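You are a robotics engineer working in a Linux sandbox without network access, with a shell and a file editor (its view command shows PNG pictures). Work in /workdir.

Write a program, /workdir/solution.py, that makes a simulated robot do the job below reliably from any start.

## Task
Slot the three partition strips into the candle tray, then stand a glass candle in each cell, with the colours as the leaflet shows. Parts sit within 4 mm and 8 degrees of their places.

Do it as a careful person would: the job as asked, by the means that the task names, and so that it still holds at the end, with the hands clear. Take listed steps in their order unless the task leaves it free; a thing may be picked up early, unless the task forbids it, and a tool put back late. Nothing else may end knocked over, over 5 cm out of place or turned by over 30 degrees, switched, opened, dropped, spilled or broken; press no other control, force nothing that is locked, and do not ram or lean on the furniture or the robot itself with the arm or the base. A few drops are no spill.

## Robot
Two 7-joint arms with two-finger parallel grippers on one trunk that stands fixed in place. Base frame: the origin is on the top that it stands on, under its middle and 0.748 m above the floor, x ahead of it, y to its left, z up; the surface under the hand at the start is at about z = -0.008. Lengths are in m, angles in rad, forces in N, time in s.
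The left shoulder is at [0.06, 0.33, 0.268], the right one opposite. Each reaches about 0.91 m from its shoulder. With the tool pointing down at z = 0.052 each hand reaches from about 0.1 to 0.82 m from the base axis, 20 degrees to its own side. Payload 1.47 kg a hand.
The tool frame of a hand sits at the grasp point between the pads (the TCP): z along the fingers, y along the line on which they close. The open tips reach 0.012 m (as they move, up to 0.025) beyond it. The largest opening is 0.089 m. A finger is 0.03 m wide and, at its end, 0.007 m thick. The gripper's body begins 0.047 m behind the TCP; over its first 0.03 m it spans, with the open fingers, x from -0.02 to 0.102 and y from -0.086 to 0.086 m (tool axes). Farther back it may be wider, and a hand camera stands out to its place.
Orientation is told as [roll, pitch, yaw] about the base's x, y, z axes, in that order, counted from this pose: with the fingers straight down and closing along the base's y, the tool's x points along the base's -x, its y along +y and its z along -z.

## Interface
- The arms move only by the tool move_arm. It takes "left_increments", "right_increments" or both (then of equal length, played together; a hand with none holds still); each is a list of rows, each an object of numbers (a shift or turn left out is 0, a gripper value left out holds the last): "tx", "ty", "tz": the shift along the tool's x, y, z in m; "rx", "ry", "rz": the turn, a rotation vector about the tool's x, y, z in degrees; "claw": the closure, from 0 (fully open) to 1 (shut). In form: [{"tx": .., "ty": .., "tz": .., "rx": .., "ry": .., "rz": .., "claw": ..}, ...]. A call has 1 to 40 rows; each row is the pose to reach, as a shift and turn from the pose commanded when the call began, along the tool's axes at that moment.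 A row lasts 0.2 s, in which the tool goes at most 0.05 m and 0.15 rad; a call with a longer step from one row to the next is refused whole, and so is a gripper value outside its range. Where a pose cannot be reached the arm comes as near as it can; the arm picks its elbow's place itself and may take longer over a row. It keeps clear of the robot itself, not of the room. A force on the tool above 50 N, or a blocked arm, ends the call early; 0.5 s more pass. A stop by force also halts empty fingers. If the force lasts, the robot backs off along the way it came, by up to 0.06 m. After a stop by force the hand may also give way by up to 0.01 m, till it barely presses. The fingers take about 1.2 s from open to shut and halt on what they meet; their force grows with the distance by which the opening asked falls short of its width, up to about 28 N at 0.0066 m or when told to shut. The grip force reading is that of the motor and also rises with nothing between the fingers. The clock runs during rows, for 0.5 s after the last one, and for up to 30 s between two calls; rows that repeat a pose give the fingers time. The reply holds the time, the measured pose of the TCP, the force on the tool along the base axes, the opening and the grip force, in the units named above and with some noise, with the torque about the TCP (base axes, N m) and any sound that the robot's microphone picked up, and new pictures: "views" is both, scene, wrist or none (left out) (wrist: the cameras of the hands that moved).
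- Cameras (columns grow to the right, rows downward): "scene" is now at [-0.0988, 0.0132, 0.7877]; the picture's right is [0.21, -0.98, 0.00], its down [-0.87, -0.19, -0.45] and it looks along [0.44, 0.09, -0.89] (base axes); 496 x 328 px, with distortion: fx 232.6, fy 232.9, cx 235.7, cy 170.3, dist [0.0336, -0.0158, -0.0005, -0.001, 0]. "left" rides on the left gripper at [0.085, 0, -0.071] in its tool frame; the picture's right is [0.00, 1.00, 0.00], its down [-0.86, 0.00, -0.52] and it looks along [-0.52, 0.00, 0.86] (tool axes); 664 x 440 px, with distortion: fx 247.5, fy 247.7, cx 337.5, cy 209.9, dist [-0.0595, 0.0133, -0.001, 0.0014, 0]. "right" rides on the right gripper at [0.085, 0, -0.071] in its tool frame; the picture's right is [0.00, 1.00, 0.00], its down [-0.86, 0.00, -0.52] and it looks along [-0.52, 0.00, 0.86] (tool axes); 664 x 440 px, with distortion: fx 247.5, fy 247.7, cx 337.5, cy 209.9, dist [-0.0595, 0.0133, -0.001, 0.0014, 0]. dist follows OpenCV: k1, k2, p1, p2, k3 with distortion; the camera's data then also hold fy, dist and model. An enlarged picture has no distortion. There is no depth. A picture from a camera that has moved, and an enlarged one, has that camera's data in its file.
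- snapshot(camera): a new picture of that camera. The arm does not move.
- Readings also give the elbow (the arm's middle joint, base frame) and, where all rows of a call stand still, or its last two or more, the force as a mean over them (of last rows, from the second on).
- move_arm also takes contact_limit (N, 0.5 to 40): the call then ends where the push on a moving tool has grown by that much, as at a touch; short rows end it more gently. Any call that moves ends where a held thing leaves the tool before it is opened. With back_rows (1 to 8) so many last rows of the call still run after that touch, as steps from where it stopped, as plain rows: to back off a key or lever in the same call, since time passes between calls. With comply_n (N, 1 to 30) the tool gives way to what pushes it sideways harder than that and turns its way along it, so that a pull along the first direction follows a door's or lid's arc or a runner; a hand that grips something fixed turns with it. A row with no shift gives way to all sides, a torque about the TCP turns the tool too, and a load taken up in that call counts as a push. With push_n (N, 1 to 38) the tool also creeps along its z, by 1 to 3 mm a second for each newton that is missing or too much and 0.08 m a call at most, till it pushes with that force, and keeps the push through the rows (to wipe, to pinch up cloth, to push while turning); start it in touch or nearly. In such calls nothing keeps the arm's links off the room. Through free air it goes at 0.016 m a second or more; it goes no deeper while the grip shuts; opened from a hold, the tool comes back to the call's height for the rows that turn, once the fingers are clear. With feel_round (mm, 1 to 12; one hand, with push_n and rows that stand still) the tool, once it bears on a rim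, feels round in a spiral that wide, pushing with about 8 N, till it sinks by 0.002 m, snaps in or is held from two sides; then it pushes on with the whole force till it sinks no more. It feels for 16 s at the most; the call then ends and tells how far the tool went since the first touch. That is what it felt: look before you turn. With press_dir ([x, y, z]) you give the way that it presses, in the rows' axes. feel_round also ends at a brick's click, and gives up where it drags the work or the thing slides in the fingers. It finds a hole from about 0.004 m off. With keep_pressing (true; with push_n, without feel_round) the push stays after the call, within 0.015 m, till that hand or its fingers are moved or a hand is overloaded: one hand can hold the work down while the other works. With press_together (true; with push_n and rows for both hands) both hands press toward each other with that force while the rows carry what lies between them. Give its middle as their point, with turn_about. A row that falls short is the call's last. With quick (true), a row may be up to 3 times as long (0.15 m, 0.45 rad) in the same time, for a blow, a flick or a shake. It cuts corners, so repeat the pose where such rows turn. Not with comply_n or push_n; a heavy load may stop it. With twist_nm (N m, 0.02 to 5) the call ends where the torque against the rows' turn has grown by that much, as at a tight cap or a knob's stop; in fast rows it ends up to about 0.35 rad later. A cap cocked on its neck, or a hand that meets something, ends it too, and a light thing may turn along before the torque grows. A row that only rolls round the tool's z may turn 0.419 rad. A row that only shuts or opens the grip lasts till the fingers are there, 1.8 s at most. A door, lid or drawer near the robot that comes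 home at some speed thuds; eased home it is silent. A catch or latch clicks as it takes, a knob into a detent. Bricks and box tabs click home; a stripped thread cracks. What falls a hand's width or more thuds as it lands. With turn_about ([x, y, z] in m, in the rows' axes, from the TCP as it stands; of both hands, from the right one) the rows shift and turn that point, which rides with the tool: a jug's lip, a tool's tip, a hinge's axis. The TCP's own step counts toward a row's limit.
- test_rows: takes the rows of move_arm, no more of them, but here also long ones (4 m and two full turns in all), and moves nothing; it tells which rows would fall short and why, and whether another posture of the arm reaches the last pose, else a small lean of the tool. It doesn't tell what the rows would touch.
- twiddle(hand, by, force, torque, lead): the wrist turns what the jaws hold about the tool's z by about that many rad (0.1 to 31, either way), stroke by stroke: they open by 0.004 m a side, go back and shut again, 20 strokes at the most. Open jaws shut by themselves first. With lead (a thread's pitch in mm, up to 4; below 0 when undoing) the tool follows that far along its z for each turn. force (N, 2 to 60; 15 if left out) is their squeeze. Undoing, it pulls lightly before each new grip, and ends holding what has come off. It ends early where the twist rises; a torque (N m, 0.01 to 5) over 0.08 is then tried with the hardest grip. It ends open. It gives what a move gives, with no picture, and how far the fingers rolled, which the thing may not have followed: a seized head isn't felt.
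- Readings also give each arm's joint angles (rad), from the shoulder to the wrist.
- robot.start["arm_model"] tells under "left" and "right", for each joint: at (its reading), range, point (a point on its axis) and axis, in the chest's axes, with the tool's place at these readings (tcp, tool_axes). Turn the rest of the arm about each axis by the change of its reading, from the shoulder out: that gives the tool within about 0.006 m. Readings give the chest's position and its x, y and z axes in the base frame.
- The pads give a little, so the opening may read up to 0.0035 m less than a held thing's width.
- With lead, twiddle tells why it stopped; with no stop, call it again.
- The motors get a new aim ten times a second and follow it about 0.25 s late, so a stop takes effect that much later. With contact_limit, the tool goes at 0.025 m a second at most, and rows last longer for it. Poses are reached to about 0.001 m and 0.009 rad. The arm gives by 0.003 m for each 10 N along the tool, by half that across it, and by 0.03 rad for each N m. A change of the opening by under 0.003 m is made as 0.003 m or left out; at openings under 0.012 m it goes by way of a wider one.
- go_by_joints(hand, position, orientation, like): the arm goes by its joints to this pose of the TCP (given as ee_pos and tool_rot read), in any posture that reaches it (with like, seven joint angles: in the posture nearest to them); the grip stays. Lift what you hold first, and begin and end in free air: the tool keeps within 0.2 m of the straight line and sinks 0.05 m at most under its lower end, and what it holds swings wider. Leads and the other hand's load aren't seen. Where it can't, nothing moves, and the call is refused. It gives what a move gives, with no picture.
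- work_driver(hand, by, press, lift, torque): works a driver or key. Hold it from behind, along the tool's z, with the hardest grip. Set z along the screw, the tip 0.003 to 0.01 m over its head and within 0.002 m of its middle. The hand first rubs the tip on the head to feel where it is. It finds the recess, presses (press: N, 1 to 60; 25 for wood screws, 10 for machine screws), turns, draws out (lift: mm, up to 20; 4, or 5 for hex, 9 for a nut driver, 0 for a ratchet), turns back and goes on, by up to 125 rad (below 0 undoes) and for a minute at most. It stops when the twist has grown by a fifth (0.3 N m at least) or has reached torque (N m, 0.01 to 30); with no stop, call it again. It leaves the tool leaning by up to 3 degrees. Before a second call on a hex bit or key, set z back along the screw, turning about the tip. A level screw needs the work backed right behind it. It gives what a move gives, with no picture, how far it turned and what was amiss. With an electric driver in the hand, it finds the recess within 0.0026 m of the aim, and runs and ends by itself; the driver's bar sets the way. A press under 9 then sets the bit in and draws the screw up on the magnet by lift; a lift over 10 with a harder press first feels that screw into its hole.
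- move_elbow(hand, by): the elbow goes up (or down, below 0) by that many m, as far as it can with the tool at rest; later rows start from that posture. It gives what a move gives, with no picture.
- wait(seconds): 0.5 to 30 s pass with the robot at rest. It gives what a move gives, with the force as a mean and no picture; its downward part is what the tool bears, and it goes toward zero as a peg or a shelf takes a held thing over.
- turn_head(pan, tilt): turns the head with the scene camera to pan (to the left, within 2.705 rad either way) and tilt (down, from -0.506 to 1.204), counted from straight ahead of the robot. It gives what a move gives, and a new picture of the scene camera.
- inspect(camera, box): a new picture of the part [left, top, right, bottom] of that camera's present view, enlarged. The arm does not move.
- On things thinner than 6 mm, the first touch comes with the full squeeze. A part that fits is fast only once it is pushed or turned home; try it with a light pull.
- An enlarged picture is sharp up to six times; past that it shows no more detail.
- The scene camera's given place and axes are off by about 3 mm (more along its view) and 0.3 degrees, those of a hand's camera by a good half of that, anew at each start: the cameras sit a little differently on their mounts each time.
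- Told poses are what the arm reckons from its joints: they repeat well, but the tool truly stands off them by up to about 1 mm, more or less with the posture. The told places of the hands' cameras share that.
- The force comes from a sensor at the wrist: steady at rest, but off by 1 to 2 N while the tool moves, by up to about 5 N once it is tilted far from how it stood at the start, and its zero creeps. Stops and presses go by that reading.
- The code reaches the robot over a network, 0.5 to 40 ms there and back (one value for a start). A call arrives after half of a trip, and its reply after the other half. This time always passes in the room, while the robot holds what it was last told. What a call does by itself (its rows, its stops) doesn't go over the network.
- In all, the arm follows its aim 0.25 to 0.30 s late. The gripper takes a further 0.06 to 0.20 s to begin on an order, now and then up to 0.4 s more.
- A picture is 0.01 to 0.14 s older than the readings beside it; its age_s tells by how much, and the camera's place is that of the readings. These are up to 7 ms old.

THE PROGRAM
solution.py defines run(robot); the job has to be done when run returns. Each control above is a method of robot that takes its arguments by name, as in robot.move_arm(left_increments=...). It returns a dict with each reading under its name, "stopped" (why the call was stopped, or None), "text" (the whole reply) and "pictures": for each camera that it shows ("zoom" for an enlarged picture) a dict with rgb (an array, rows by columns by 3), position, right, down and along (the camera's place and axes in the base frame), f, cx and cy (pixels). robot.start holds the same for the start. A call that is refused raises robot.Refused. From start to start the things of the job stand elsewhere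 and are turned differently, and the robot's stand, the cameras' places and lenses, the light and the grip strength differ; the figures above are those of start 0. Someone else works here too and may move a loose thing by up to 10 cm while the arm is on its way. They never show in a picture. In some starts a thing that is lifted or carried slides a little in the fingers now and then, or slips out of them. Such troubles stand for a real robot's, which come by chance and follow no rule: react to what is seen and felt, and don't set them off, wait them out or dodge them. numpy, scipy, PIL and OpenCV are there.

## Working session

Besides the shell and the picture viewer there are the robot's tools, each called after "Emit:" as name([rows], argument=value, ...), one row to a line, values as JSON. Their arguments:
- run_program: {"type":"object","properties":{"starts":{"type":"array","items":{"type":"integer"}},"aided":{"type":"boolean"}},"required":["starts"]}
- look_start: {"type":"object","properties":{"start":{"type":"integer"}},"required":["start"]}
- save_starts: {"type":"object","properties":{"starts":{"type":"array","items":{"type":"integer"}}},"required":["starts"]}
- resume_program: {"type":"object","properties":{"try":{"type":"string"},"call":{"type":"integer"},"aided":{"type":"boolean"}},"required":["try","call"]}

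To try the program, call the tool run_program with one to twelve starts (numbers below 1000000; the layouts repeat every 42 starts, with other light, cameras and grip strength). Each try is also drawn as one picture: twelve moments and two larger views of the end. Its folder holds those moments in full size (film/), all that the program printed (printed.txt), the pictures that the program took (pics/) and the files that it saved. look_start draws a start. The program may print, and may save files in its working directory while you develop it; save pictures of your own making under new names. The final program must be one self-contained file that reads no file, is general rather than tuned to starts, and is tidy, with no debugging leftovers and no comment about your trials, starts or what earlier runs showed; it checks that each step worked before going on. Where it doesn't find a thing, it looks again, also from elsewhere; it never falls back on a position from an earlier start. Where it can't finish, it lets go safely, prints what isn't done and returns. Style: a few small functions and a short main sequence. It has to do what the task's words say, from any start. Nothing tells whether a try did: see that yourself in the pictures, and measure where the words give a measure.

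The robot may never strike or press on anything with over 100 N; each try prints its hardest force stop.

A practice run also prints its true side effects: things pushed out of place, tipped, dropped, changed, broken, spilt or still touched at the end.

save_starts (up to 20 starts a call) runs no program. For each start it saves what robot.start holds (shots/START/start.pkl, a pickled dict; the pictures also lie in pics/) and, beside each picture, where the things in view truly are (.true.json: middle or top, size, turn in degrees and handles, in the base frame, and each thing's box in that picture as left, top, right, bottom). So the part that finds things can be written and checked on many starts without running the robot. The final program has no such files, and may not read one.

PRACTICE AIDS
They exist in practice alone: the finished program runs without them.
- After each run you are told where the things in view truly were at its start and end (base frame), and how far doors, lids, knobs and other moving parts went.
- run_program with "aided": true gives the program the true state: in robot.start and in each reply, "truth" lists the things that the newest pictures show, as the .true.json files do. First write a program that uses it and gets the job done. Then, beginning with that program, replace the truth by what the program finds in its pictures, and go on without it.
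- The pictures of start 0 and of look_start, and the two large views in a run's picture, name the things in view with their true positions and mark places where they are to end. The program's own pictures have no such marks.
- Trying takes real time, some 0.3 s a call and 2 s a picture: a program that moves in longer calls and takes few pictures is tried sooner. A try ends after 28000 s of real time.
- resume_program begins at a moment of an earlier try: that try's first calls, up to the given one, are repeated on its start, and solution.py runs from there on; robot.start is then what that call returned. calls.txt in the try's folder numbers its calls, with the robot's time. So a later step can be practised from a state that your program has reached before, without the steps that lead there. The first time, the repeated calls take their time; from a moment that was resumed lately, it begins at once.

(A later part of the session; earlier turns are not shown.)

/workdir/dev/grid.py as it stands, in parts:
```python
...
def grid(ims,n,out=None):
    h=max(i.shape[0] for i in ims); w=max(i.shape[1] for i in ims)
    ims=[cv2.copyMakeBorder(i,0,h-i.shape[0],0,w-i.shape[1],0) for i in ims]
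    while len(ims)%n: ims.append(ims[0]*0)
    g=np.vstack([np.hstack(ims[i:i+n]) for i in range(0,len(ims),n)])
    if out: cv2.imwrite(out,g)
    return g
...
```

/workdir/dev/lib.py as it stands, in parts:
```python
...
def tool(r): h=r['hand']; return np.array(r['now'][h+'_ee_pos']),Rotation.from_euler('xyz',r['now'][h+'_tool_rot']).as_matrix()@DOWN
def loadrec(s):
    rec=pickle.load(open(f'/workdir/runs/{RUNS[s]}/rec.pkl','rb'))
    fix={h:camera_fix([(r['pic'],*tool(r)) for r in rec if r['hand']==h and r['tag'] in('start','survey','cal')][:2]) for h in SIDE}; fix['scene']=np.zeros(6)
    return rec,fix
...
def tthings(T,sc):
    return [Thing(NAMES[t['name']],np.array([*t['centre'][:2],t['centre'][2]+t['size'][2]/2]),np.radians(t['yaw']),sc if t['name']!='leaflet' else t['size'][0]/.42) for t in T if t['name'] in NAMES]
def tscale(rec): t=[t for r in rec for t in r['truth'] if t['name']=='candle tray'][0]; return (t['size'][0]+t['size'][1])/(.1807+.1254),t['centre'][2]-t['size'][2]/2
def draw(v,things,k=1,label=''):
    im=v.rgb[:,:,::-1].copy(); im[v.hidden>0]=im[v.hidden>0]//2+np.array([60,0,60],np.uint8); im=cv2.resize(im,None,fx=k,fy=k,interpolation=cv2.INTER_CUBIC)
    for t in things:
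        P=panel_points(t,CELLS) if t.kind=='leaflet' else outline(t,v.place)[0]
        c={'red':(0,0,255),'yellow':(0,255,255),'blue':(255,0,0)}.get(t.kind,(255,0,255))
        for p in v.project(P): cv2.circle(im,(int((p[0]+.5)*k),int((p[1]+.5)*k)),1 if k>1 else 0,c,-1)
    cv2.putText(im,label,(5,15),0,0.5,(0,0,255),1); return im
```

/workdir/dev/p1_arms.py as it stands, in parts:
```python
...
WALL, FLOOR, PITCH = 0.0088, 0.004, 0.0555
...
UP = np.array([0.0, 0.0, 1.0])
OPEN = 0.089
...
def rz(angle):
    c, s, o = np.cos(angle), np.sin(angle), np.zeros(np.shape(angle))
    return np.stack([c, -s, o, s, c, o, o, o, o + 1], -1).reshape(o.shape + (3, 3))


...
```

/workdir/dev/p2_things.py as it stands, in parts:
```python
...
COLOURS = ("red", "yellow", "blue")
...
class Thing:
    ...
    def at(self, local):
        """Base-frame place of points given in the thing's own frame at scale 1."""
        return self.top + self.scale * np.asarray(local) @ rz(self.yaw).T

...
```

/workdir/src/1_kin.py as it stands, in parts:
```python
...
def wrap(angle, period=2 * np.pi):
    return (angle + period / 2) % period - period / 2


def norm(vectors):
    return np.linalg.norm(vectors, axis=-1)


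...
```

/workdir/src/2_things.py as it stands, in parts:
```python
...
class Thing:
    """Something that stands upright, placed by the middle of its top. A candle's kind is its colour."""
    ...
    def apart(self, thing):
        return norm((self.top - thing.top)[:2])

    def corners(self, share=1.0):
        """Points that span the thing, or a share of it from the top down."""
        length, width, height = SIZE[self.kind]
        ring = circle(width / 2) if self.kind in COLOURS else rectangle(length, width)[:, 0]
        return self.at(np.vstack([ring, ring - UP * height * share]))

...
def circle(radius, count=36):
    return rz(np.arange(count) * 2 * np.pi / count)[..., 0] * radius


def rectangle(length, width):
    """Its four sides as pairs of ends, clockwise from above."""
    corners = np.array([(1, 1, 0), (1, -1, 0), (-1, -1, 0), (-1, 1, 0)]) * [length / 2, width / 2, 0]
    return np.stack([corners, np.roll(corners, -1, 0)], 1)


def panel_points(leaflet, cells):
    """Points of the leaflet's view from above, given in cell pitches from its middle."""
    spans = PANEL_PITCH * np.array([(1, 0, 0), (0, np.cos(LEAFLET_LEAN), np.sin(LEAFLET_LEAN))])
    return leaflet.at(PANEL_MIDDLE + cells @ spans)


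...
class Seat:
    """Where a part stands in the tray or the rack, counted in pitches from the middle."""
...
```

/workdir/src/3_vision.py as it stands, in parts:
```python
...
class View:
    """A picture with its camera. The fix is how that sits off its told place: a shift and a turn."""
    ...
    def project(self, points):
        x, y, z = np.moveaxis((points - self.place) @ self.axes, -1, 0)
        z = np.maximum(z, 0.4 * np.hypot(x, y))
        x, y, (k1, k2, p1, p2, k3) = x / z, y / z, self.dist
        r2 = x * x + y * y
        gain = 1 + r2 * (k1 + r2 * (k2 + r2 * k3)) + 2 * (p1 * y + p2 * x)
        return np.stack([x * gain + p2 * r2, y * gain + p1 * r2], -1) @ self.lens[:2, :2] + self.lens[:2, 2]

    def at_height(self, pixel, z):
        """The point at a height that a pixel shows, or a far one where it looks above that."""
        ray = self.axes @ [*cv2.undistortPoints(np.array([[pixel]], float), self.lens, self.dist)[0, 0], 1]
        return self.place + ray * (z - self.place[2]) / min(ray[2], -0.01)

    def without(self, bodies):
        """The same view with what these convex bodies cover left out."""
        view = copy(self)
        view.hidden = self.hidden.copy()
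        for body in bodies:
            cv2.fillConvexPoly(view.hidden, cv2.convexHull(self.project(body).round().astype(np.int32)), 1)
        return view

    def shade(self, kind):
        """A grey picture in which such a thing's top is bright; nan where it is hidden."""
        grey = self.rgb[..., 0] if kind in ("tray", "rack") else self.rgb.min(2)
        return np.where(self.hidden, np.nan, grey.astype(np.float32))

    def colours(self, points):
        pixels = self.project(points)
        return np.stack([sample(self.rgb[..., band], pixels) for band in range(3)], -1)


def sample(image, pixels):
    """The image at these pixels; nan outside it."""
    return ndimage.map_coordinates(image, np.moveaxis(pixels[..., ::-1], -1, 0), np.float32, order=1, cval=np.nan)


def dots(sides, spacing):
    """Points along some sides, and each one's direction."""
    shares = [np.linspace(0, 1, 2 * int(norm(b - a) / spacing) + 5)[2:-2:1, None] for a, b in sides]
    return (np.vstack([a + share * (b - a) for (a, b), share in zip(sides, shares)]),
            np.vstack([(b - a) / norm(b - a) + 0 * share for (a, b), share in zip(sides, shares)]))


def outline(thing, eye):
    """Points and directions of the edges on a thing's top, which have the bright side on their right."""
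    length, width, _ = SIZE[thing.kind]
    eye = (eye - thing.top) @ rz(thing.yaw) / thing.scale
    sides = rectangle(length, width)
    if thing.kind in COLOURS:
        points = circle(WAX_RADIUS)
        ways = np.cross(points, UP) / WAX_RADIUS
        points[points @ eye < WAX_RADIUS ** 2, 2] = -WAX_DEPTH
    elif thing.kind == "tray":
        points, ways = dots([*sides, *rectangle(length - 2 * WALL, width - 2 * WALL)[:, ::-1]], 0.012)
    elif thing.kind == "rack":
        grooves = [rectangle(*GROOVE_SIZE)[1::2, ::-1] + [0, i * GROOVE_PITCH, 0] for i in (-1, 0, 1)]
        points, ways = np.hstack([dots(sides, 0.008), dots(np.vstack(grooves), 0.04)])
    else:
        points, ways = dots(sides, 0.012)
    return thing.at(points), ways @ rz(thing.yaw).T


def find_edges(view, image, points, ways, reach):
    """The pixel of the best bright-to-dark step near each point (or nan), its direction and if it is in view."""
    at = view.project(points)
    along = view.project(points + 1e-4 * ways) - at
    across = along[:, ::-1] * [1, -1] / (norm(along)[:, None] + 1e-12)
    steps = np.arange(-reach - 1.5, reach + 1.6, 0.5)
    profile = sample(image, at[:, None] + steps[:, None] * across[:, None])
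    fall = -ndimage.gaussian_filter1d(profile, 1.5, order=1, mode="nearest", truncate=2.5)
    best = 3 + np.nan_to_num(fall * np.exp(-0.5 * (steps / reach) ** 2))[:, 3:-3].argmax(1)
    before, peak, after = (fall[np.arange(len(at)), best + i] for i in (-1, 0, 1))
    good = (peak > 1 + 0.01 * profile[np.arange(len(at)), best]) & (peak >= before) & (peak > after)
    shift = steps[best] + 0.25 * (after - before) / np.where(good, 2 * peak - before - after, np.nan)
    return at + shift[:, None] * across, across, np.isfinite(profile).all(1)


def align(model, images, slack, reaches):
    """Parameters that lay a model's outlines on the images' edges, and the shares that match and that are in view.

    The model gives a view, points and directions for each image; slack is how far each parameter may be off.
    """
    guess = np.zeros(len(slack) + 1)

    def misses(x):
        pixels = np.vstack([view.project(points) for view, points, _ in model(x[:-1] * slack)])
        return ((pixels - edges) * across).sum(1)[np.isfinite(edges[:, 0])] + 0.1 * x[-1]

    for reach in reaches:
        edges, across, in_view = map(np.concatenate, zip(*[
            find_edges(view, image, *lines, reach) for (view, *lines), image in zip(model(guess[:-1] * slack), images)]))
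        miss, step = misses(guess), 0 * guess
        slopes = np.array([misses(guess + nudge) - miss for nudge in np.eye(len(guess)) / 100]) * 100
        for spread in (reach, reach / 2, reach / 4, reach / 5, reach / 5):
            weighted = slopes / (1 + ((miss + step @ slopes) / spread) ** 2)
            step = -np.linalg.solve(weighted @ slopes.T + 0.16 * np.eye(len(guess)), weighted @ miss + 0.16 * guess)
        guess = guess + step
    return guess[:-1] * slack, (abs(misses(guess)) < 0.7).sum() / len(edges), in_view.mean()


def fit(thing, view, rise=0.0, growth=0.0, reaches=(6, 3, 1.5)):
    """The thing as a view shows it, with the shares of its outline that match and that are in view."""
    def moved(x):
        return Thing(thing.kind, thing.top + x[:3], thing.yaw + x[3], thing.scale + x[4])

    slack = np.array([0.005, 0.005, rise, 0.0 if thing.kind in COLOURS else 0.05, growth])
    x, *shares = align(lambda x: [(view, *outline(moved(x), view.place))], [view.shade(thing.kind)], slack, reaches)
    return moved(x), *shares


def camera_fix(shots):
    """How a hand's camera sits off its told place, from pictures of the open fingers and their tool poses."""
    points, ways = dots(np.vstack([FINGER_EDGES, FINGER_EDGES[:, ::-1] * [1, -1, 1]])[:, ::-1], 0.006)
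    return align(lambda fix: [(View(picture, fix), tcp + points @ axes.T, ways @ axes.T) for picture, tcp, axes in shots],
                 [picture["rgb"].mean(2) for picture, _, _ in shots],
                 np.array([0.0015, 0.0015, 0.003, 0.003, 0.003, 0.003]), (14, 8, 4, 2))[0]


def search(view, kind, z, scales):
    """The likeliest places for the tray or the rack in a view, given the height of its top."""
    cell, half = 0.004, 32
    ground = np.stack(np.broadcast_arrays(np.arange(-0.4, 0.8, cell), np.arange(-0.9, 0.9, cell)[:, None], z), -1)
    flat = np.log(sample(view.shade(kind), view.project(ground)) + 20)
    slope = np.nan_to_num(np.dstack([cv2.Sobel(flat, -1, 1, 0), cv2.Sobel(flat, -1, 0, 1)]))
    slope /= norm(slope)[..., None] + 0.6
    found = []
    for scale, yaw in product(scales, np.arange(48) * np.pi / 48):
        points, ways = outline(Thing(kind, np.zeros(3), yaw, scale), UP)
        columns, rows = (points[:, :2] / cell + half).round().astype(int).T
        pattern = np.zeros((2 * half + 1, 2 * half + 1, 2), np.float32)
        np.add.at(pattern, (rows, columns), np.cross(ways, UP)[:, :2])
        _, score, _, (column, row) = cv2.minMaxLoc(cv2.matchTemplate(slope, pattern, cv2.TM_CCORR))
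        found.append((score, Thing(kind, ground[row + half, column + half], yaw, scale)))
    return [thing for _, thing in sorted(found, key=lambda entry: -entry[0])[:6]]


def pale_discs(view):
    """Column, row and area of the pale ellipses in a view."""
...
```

```bash
cd /workdir && python3 - <<'E'
s=open('src/3_vision.py').read()
a=s.index('def dots('); b=s.index('def find_edges(')
s=s[:a]+'''def dots(sides, spacing):
    """Points along some sides, and each one's direction."""
    shares = [np.linspace(0, 1, int(norm(b - a) / spacing) + 9)[2:-2, None] for a, b in sides]
    return (np.vstack([a + share * (b - a) for (a, b), share in zip(sides, shares)]),
            np.vstack([(b - a) / norm(b - a) + 0 * share for (a, b), share in zip(sides, shares)]))


def outline(thing, eye):
    """Points and directions of a thing's edges as seen from the eye, the bright side on their right."""
    length, width, _ = SIZE[thing.kind]
    eye = (eye - thing.top) @ rz(thing.yaw) / thing.scale
    if thing.kind in COLOURS:
        points = circle(WAX_RADIUS)
        ways = np.cross(points, UP) / WAX_RADIUS
        points[points @ eye < WAX_RADIUS ** 2, 2] = -WAX_DEPTH
    else:
        inner = rectangle(length - 2 * WALL, width - 2 * WALL)[:, ::-1] if thing.kind == "tray" else []
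        points, ways = dots([*rectangle(length, width), *inner], 0.008)
    if thing.kind in STRIPS:
        against_ground = (np.cross(UP, ways) * (eye - points)).sum(1) < 0.007
        points, ways = points[against_ground], ways[against_ground]
    return points, ways


'''+s[b:]
a=s.index('def align('); b=s.index('def camera_fix(')
s=s[:a]+'''def align(model, images, slack, reaches):
    """Parameters that lay a model's outlines on the images' edges, and which points match and are in view.

    The model gives a view, points and directions for each image; slack is how far each parameter may be off.
    """
    guess = np.zeros(len(slack) + 1)

    def misses(x):
        pixels = np.vstack([view.project(points) for view, points, _ in model(x[:-1] * slack)])
        return np.nan_to_num(((pixels - edges) * across).sum(1) + 0.1 * x[-1], nan=100)

    for reach in reaches:
        edges, across, in_view = map(np.concatenate, zip(*[
            find_edges(view, image, *lines, reach) for (view, *lines), image in zip(model(guess[:-1] * slack), images)]))
        miss, step = misses(guess), 0 * guess
        slopes = np.array([misses(guess + nudge) - miss for nudge in np.eye(len(guess)) / 100]) * 100
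        for spread in (reach, reach / 2, reach / 4, reach / 5, reach / 5):
            weighted = slopes / (1 + ((miss + step @ slopes) / spread) ** 2)
            step = -np.linalg.solve(weighted @ slopes.T + 0.3 * np.eye(len(guess)), weighted @ miss + 0.3 * guess)
        guess = guess + step
    return guess[:-1] * slack, abs(misses(guess)) < 0.7, in_view


def fit(thing, view, rise=0.0, growth=0.0, reaches=(6, 3, 1.5)):
    """How well a view bears out a thing near its place (above 0 if it does), and the thing as it shows there."""
    points, ways = outline(thing, view.place)

    def moved(x):
        return Thing(thing.kind, thing.top + x[:3], thing.yaw + x[3], thing.scale + x[4])

    slack = np.array([0.005, 0.005, rise, 0.0 if thing.kind in COLOURS else 0.05, growth])
    x, matched, in_view = align(lambda x: [(view, moved(x).at(points), ways @ rz(moved(x).yaw).T)],
                                [view.shade(thing.kind)], slack, reaches)
    pinned = np.linalg.eigvalsh(ways[matched, :2].T @ ways[matched, :2])[0] > 2.5
    fit.info = matched.mean(), in_view.mean(), np.linalg.eigvalsh(ways[matched, :2].T @ ways[matched, :2])[0]
    return matched.mean() - 0.08 - 0.47 * in_view.mean() if pinned else -1.0, moved(x)


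'''+s[b:]
s=s.replace('''        points, ways = outline(Thing(kind, np.zeros(3), yaw, scale), UP)
        columns, rows = (points[:, :2] / cell + half).round().astype(int).T''','''        points, ways = np.array(outline(Thing(kind, 0 * UP), UP)) @ rz(yaw).T
        columns, rows = (scale * points[:, :2] / cell + half).round().astype(int).T''')
s+='''

def hues(rgb, white=np.ones(3)):
    """How much redder than green, and how much greener than blue, some colours are beside a white."""
    logs = np.log(rgb + 8) - np.log(white + 8)
    return logs[..., 0] - logs[..., 1], logs[..., 1] - logs[..., 2]


def colour_of(view, glass, wax):
    """The colour that points on a glass agree on, if they do."""
    warm, sunny = hues(view.colours(glass), np.median(view.colours(wax), axis=0))
    votes = np.mean([(warm > 0.3) & (warm > 0.4 * sunny), (sunny > 0.55) & (abs(warm) < 0.25 * sunny),
                     (warm < -0.2) & (sunny < -0.15)], 1)
    return COLOURS[votes.argmax()] if votes.max() > max(0.25, 0.7 * votes.sum()) else None


def is_wooden(thing, view):
    length, width, _ = SIZE[thing.kind]
    rim = thing.at(dots(rectangle(length - WALL, width - WALL), 0.01)[0])
    warm, sunny = hues(view.colours(rim[sample(view.hidden, view.project(rim)) == 0]))
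    return np.sum((warm > 0) & (warm + sunny > 0.25)) > 0.7 * len(warm)


def find_candles(view, discs, table, scale):
    """The upright candles whose wax is among these discs."""
    candles = []
    for disc in discs:
        wax = view.at_height(disc[:2], table + (SIZE["red"][2] - WAX_DEPTH / 2) * scale)
        candle = Thing("red", wax + UP * scale * WAX_DEPTH / 2, 0.0, scale)
        due = cv2.contourArea(view.project(candle.at(outline(candle, view.place)[0])).astype(np.float32))
        if 0.6 * due < disc[2] < 1.7 * due:
            score, candle = fit(candle, view, growth=0.03, reaches=(4, 2, 1.5))
            ring = circle(WAX_RADIUS + 0.0015)
            glass = np.vstack([ring, ring[ring @ (view.place - candle.top) > 0.001] * 1.06 - 0.005 * UP])
            colour = colour_of(view, candle.at(glass), candle.at(ring / 2))
            if score > 0 and colour and abs(candle.scale / scale - 1) < 0.12:
                candles.append(replace(candle, kind=colour))
    return candles


def find_strips(view, rack):
    """The strips that stand in the rack's grooves."""
    strips, along, pale = [], np.arange(-0.1, 0.1001, 0.001), view.shade("long")
    for groove in (-1, 0, 1):
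        place = Seat("long", "rack", 0, groove).place(rack)
        far = -np.copysign(0.001, (view.place - place.top) @ rz(place.yaw)[:, 1])
        band = sample(pale, view.project(place.at(np.stack(np.broadcast_arrays(along, far * np.arange(-3, 8)[:, None], 0), -1))))
        ridge = np.nan_to_num(band[:6].max(0) - band[7:].min(0))
        height = np.median(np.sort(ridge)[-110:])
        choices = [(np.sum(np.minimum(ridge / max(height, 1), 0.8)[abs(along - x) < SIZE[kind][0] / 2] - 0.4), kind, x)
                   for kind in STRIPS for x in along if abs(x) + SIZE[kind][0] / 2 < 0.089]
        score, kind, x = max(choices)
        if height > 30 and score > 30:
            strips.append(replace(place, kind=kind, top=place.at([x, 0, 0])))
    return strips


def find_leaflet(view, discs, table):
    """The leaflet, placed by the six discs of its view from above, or None."""
    for first in discs:
        near = discs[np.argsort(norm(discs[:, :2] - first[:2]))[1:6], :2]
        for right, below in permutations(near - first[:2], 2):
            cell = right[0] * below[1] - right[1] * below[0]
            gaps = norm((first[:2] + (CELLS - CELLS[0]) @ [right, -below])[:, None] - discs[:, :2])
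            if not (1.3 < cell / first[2] < 4.5 and gaps.min(1).max() < 0.3 * np.sqrt(cell)):
                continue
            pixels = discs[gaps.argmin(1), :2]
            flat = np.array([view.at_height(pixel, table + 0.06) for pixel in pixels])
            yaw = np.arctan2(*(CELLS[:, 0] @ flat)[1::-1])

            def placed(x):
                return Thing("leaflet", np.array([x[0], x[1], table + x[3] * SIZE["leaflet"][2]]), x[2], x[3])

            best = optimize.least_squares(lambda x: (view.project(panel_points(placed(x), CELLS)) - pixels).ravel(),
                                          [*(flat.mean(0) - rz(yaw) @ PANEL_MIDDLE)[:2], yaw, 1.0], max_nfev=20)
            if best.fun.std() < 0.04 * np.sqrt(cell) and 0.8 < best.x[3] < 1.25:
                return placed(best.x)
    return None


def read_colours(view, leaflet):
    """The colour of the ring round each of the leaflet's six discs."""
    ring = circle((WAX_RADIUS + 0.0014) / PITCH)[:, :2]
    return [colour_of(view, panel_points(leaflet, cell + ring), panel_points(leaflet, cell + ring / 2)) for cell in CELLS]


def hand_bodies(tcp, axes, opening):
    """Convex bodies round the fingers, their knuckles and the gripper's body."""
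    tip, inner = 0.025 - 0.0125 * (opening / OPEN) ** 3, opening / 2 - 0.001
    finger = [(x, inner + y, tip - z) for x in (-0.016, 0.016) for y, z in ((0, 0), (0.011, 0), (0.015, 0.04), (0, 0.04))]
    knuckle = [(x, y, z) for x in (-0.02, 0.02)
               for y, z in ((inner, tip - 0.034), (inner + 0.022, tip - 0.034), (0.07 + inner / 2, -0.06), (0, -0.07))]
    body = [(0.02, y, z) for y in (0, 0.06) for z in (-0.054, -0.09)]
    return [tcp + np.array(shape) * [1, side, 1] @ axes.T for shape in (finger, knuckle, body) for side in (1, -1)]
'''
open('src/3_vision.py','w').write(s)
E
cat >> dev/lib.py <<'E'
def mkview(r,fix):
    v=View(r['pic'],fix[r['hand']])
    return v if r['hand']=='scene' else v.without(hand_bodies(*tool(r),r['now'][r['hand']+'_gripper_width']))
E
cat > dev/t2.py <<'E'
exec(open('dev/lib.py').read())
ims=[]
for s in [0,1,3,7,8,12,15,16,18]:
    rec,fix=loadrec(s); sc,table=tscale(rec); print(s)
    TT=[t for r in rec[:9] for t in tthings(r['truth'],sc)]; tray=[t for t in TT if t.kind=='tray'][0]; L=[t for t in TT if t.kind=='long'][0]; LF=[t for t in TT if t.kind=='leaflet'][0]
    sh=min([t for t in TT if t.kind=='short'],key=L.apart); rack=Thing('rack',np.r_[sh.top[:2],table+.02*sc],L.yaw,sc)
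    for i,r in enumerate(rec[:9]):
        v=mkview(r,fix); out=''; t0=time.time(); D=pale_discs(v); lf=find_leaflet(v,D,table); C=find_candles(v,D,table,sc)
        if lf: out+='LF %.0f %.1f %.2f %s'%(lf.apart(LF)*1000,np.degrees(wrap(lf.yaw-LF.yaw)),lf.scale/LF.scale,''.join((c or '-')[0] for c in read_colours(v,lf)))
        out=out.ljust(26)+' '.join('%s%.0f/%.2f'%(c.kind[0],1000*min(c.apart(t) for t in TT if t.kind=='red'),c.scale/sc) for c in C).ljust(54)
        w=v.without([tray.corners()]+[c.corners() for c in C])
        c=[fit(c,w,rise=.004) for c in search(w,'rack',table+.02*sc,(sc,))]; m,t=max(c,key=lambda c:c[0])
        S=find_strips(v,t) if m>0 else []
        out+='rack %.2f %s d %4.0f z %3.0f '%(m,is_wooden(t,w),t.apart(rack)*1000,(t.top[2]-rack.top[2])*1000)+' '.join('%s%.0f'%(c.kind[0],1000*min(c.apart(t) for t in TT if t.kind==c.kind)) for c in S)
        print('  ',i,r['hand'][0],out)
        if s==3 and i>2: ims.append(draw(w,C+S+[t]+([lf] if lf else [])))
grid(ims,3,'view/a.png')
E
python3 dev/t2.py
```

```text
0
   0 l LF 1 -0.4 1.00 -r---r     r4/0.99 b2/1.00 b3/0.99 y2/0.99                       rack 0.22 True d    1 z   0 l1 s1
   1 r LF 0 -0.3 1.00 -r---r     r0/1.00 y2/0.99                                       rack 0.07 False d  486 z   1 
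   2 s LF 4 -0.3 1.00 ------     b5/1.02 y3/1.02 b5/1.02 r6/1.00 y4/1.00 r4/1.00       rack 0.13 True d    4 z   1 l4 s4 s3
   3 l                           y1/1.00                                               rack 0.19 True d    1 z   0 l4 s19 l80
   4 l                           b1/1.00 r1/1.00 y3/1.00 y1/1.00 b2/1.00               rack 0.35 True d    1 z   0 l1 s1 s0
   5 l LF 2 -0.2 1.00 -r---r     y1/1.00 r2/1.00 b1/1.01 b1/1.02 r1/1.01               rack -0.13 False d  495 z   2 
   6 r                           r1/0.99 b1/1.01 b1/1.02                               rack -0.29 False d  284 z  -0 
   7 r                           r0/1.00 b0/1.01 b0/1.01                               rack 0.06 True d    4 z  -0 s49
   8 r LF 2 -0.5 1.00 -r---r     b1/1.01 r1/1.03                                       rack 0.18 True d    1 z   1 l2 s2 s1
1
   0 l                           r2/0.98                                               rack 0.05 True d    9 z   1 
   1 r LF 1 -0.4 1.00 -r----                                                           rack -0.05 True d  820 z  -0 
   2 s LF 2 -0.3 0.99 ------     b2/1.02 b1/1.01 r2/1.00                               rack 0.01 False d    6 z   2 l6 s7 s6
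   3 l                           r3/0.98                                               rack 0.00 True d    1 z  -1 l4 s2 s18
   4 l                           r1/0.99 r3/0.99 y2/0.99 b3/0.99 b4/1.00 y4/1.00       rack 0.34 True d    0 z  -2 l1 s0 s1
   5 l LF 1 -0.6 1.00 yr-ybr     r0/1.00 r1/1.00 y1/0.96 y1/0.97 b1/1.00               rack -0.11 True d  939 z  -0 
   6 r                           y4/1.02                                               rack -0.06 True d  866 z   1 
   7 r                           r3/0.99 b2/1.01 y4/1.02                               rack -0.06 True d  858 z   2 
   8 r LF 1 -0.5 1.00 ------     r2/0.99 y3/1.00 r3/1.04                               rack 0.15 True d    2 z  -0 s53 s2
3
   0 l LF 1 0.1 1.00 -r---r      b2/0.99 y1/0.99                                       rack -0.07 False d  295 z  -1 
   1 r LF 1 0.0 1.00 -r----      b0/1.02                                               rack -0.02 False d  416 z   5 
   2 s LF 2 -0.1 1.00 ------     y1/1.02 b1/1.02 b1/1.01 r1/1.01                       rack 0.22 True d    2 z   0 l2 s2 s2
   3 l                           y2/1.00                                               rack 0.08 False d   14 z -14 l42 l79
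   4 l                           b3/0.99 r2/0.99 y3/1.00 b2/1.00                       rack 0.30 True d    0 z   0 l0 s1 s1
   5 l                           b3/1.01 y2/0.99 b2/1.01 r3/1.00 r1/0.99 y2/1.03       rack -0.05 False d  368 z   0 
   6 r                           r2/1.03                                               rack 0.02 False d  995 z  -0 
   7 r                           b1/1.01 r2/1.01                                       rack 0.10 False d    5 z  -1 l3
   8 r                           r1/1.00 y3/1.00 r1/1.01                               rack 0.23 True d    1 z   0 l2 s2 s1
7Traceback (most recent call last):
  File "/workdir/dev/t2.py", line 5, in <module>
    TT=[t for r in rec[:9] for t in tthings(r['truth'],sc)]; tray=[t for t in TT if t.kind=='tray'][0]; L=[t for t in TT if t.kind=='long'][0]; LF=[t for t in TT if t.kind=='leaflet'][0]
                                                                                                                                                   ~~~~~~~~~~~~~~~~~~~~~~~~~~~~~~~~~~~~^^^
IndexError: list index out of range
```

View /workdir/view/a.png

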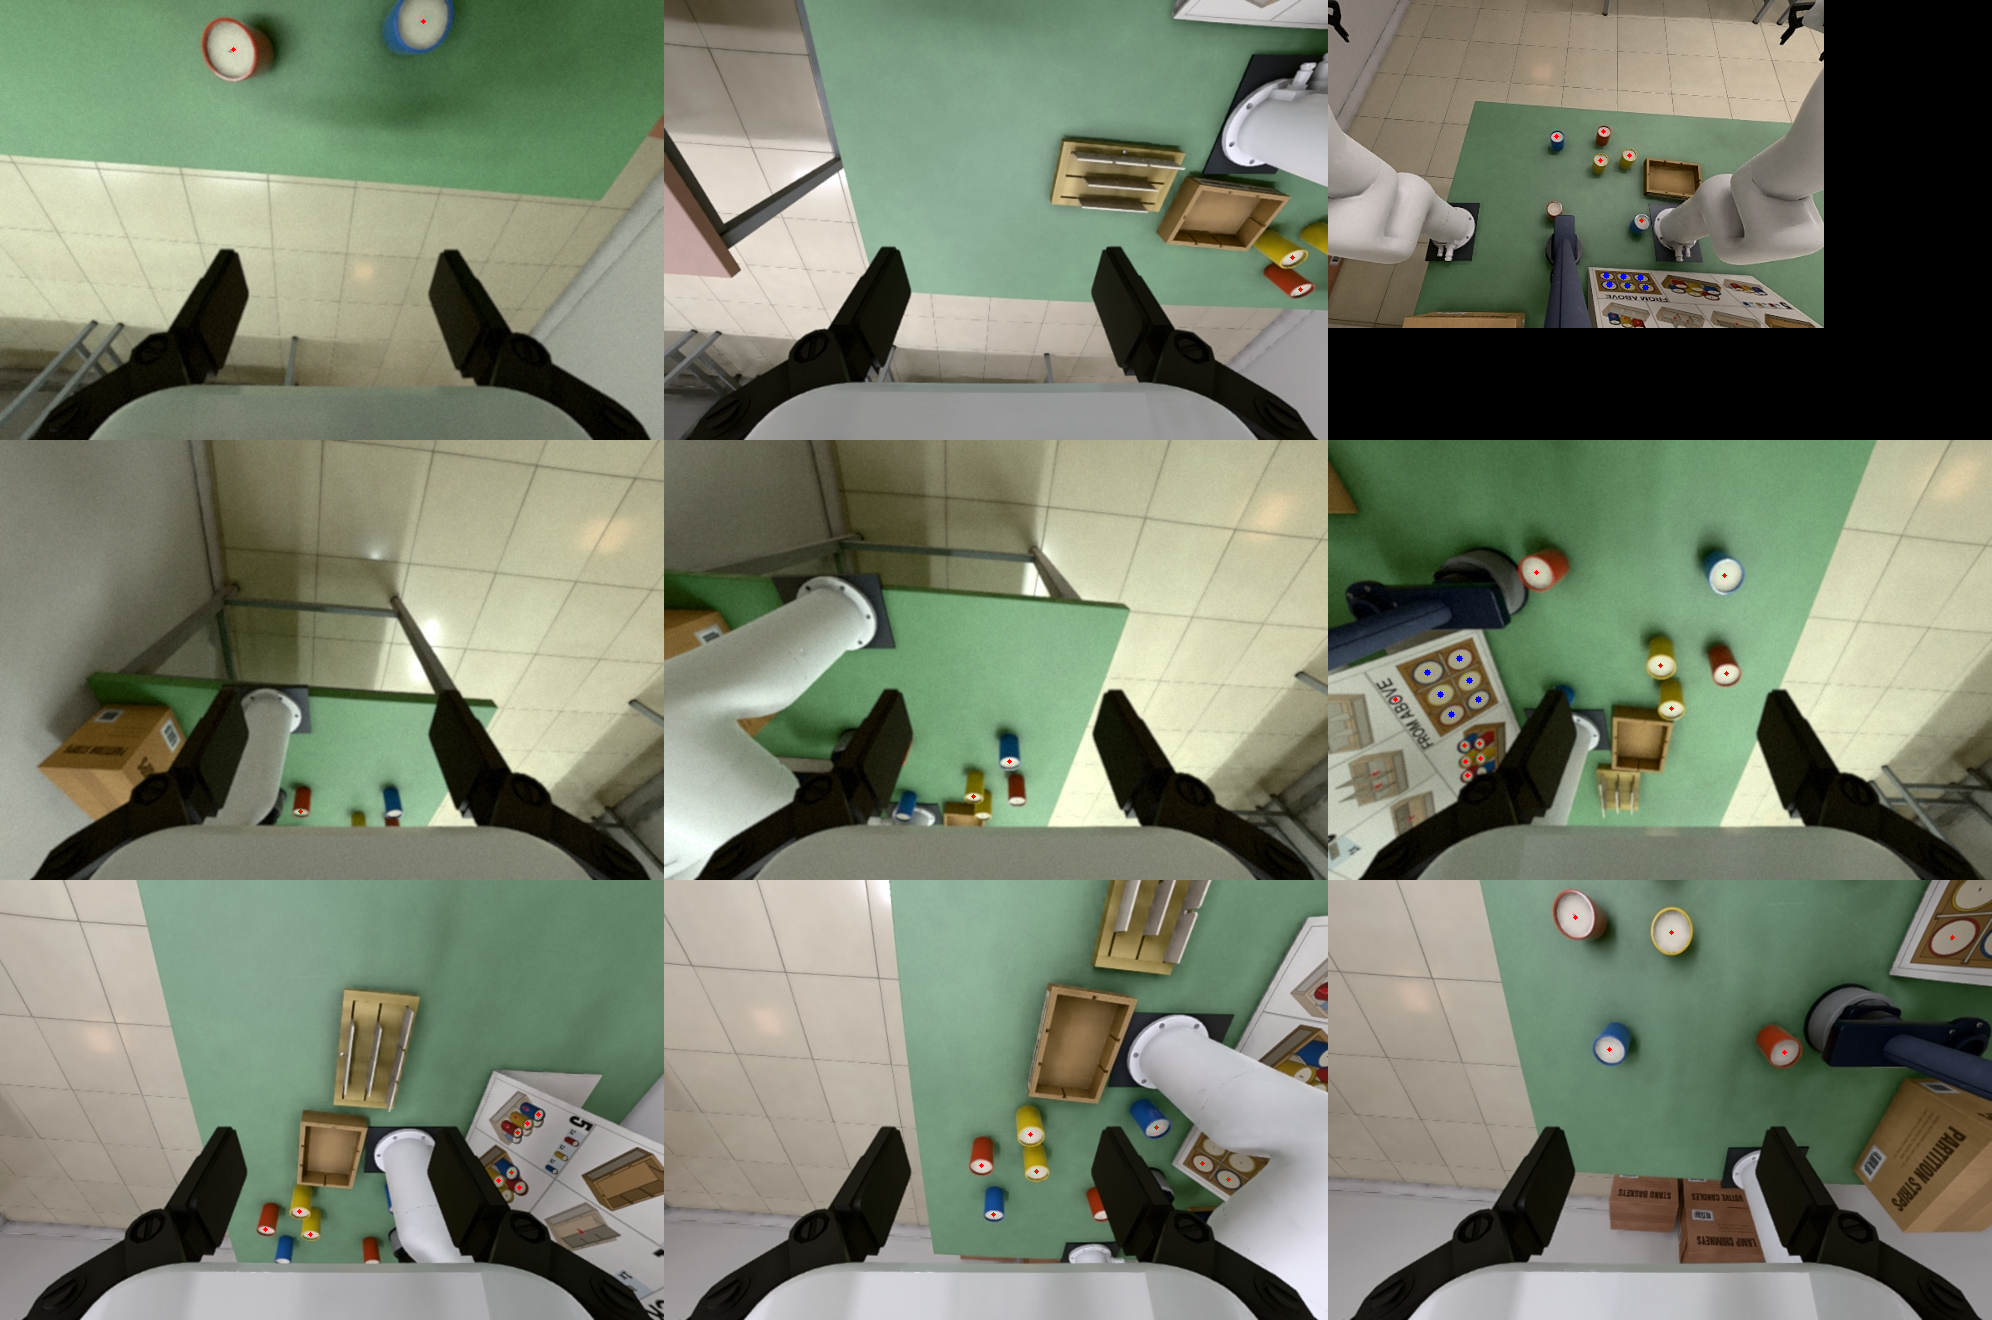

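```bash
cd /workdir && sed -i "s/LF=\[t for t in TT if t.kind=='leaflet'\]\[0\]/LF=[t for r in rec for t in tthings(r['truth'],sc) if t.kind=='leaflet'][0]/; s/for s in \[0,1,3,7,8,12,15,16,18\]/for s in [7,8,12,15,16,18]/; s/s==3 and/s==16 and/" dev/t2.py && python3 dev/t2.py | sed 's/\/[01]\.[0-9][0-9]//g; s/   */  /g'
```

```text
7
  0 l  b1  rack 0.05 False d  442 z  -7 
  1 r  r2 y2  rack 0.14 True d  1 z  -0 s1 s1 l1
  2 s LF 1 -0.6 1.00 -r----  b2 y2 b1 r1 y2  rack -0.04 False d  962 z  4 
  3 l  rack -0.17 False d  880 z  0 
  4 l  b4 y6  rack -0.08 False d  470 z  -1 
  5 l LF 2 -0.4 1.00 -r---r  r1 y3 r2 b2  rack 0.03 False d  4 z  -2 s7 s2 l2
  6 r  r1 y1 y0  rack 0.05 True d  0 z  0 s3 s2 l1
  7 r  b0 b0 r1 y1 y1  rack -0.03 False d  55 z  -0 
  8 r  r1 b1 y1  rack 0.09 False d  515 z  0 s530
8
  0 l LF 2 -0.3 1.00 -r---r  y1  rack -0.05 False d  344 z  5 
  1 r  b1 b1 r2 r2 y3 y3  rack 0.10 False d  699 z  -0 
  2 s LF 8 0.1 1.00 ------  r9 r8  rack 0.37 False d  6 z  1 l7 s5 s6
  3 l  rack 0.09 True d  2 z  -1 l1 s2 s2
  4 l  y1  rack 0.02 False d  25 z  3 
  5 l  r1 r1 b1 b0 y2  rack 0.40 True d  1 z  -1 l1 s1 s0
  6 r LF 2 -0.5 1.00 -r---r  b1 b1 r1 r1  rack 0.14 False d  4 z  3 l4 s6 s9
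  7 r LF 1 -0.5 1.00 -r---r  b1 y2 y1  rack 0.06 True d  0 z  0 l2 s1 s1
  8 r  y1  rack 0.18 True d  0 z  -1 l1 s0 s0
12
  0 l LF 2 0.4 0.99 -r---r  rack -0.03 False d  367 z  4 
  1 r LF 2 0.4 1.00 -r---r  b0  rack 0.07 True d  835 z  -1 
  2 s LF 10 1.0 1.00 ------  y5 r7 b6 y7 b8 r7  rack 0.21 True d  6 z  3 l6 s6 s6
  3 l  rack 0.24 True d  3 z  -0 l6 l42 s2
  4 l  r6 b9 y8 y6 r10  rack -0.05 True d  10 z  0 
  5 l  r6 b6 r3 y4 b4 y6  rack -0.05 False d  362 z  11 
  6 r  r2 r3 y2 b2 y2  rack -0.21 False d  164 z  0 
  7 r  r2 y3 b1 y3  rack 0.12 True d  4 z  2 l7 s5 s6
  8 r  r2 b1  rack 0.29 True d  3 z  1 l3 s4 s3
15
  0 l LF 3 -0.3 1.00 ------  b2 b3  rack 0.19 True d  1 z  0 l2 s6
  1 r LF 1 -0.0 1.00 yr---r  r436  rack -0.15 False d  492 z  13 
  2 s LF 7 -0.2 1.00 ------  b6 y4 r3 r5 b4 y5  rack 0.09 False d  424 z  1 
  3 l  b4  rack 0.35 True d  2 z  1 l4 s3 s7
  4 l LF 2 -0.5 1.00 ------  b2 y2 r5 b3 r4  rack 0.26 True d  0 z  0 l1 s0 s1
  5 l LF 1 -0.2 1.00 -r---r  r2 r1 b1  rack -0.13 False d  649 z  2 
  6 r  b5 r4 r4  rack -0.03 False d 1128 z  -0 
  7 r  r2 b2 b3  rack -0.09 False d  209 z  0 
  8 r LF 1 0.1 1.00 yr---r  b1 b2 r2 y3  rack 0.27 True d  3 z  1 l5 s1 s2
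16
  0 l LF 2 0.4 1.00 ------  y3 r2 r1  rack 0.15 True d  1 z  -1 l1
  1 r LF 1 0.4 1.00 -----r  b1 r1 r1  rack -0.13 False d  516 z  3 
  2 s  y4 y4 b4 b5 r2 r3  rack 0.15 True d  7 z  -1 l7 s7 s6
  3 l  r3  rack 0.14 True d  2 z  1 s49 s28 s16
  4 l LF 2 0.3 1.00 ------  y3 r3 r2  rack 0.36 True d  0 z  0 l2 s0 l78
  5 l LF 0 0.3 1.00 -r----  r1 r1 b1 b2 y2  rack 0.09 True d  942 z  -0 
  6 r  r7 b6 b5 r9 y6  rack 0.01 True d  987 z  1 
  7 r  y3 r3 b2 r4 y3 b3  rack 0.04 True d  5 z  0 l5
  8 r  r2  rack 0.31 True d  1 z  -1 l3 s4 s1
18
  0 l LF 1 0.1 0.99 ------  b3  rack -0.18 False d  360 z  -4 
  1 r LF 2 0.2 1.00 ------  b1 r1 r1  rack -0.01 False d  404 z  -2 
  2 s LF 5 -0.3 1.00 ------  r9 r8 y8 b9 y7  rack 0.18 False d  4 z  0 l4 s2 s5
  3 l  rack 0.24 True d  4 z  1 l8 s5 s5
  4 l  y2  rack 0.07 True d  4 z  5 l5 s8 s4
  5 l  r7 b6 r5 y6 y3  rack 0.33 True d  1 z  -3 l3 s2 s2
  6 r  r1 r2 b1  rack 0.11 False d  787 z  10 
  7 r  b0 y1 b2 r1 r2  rack 0.11 True d  2 z  2 l4 s24
  8 r  rack 0.23 True d  0 z  0 l1 s6 s1
```

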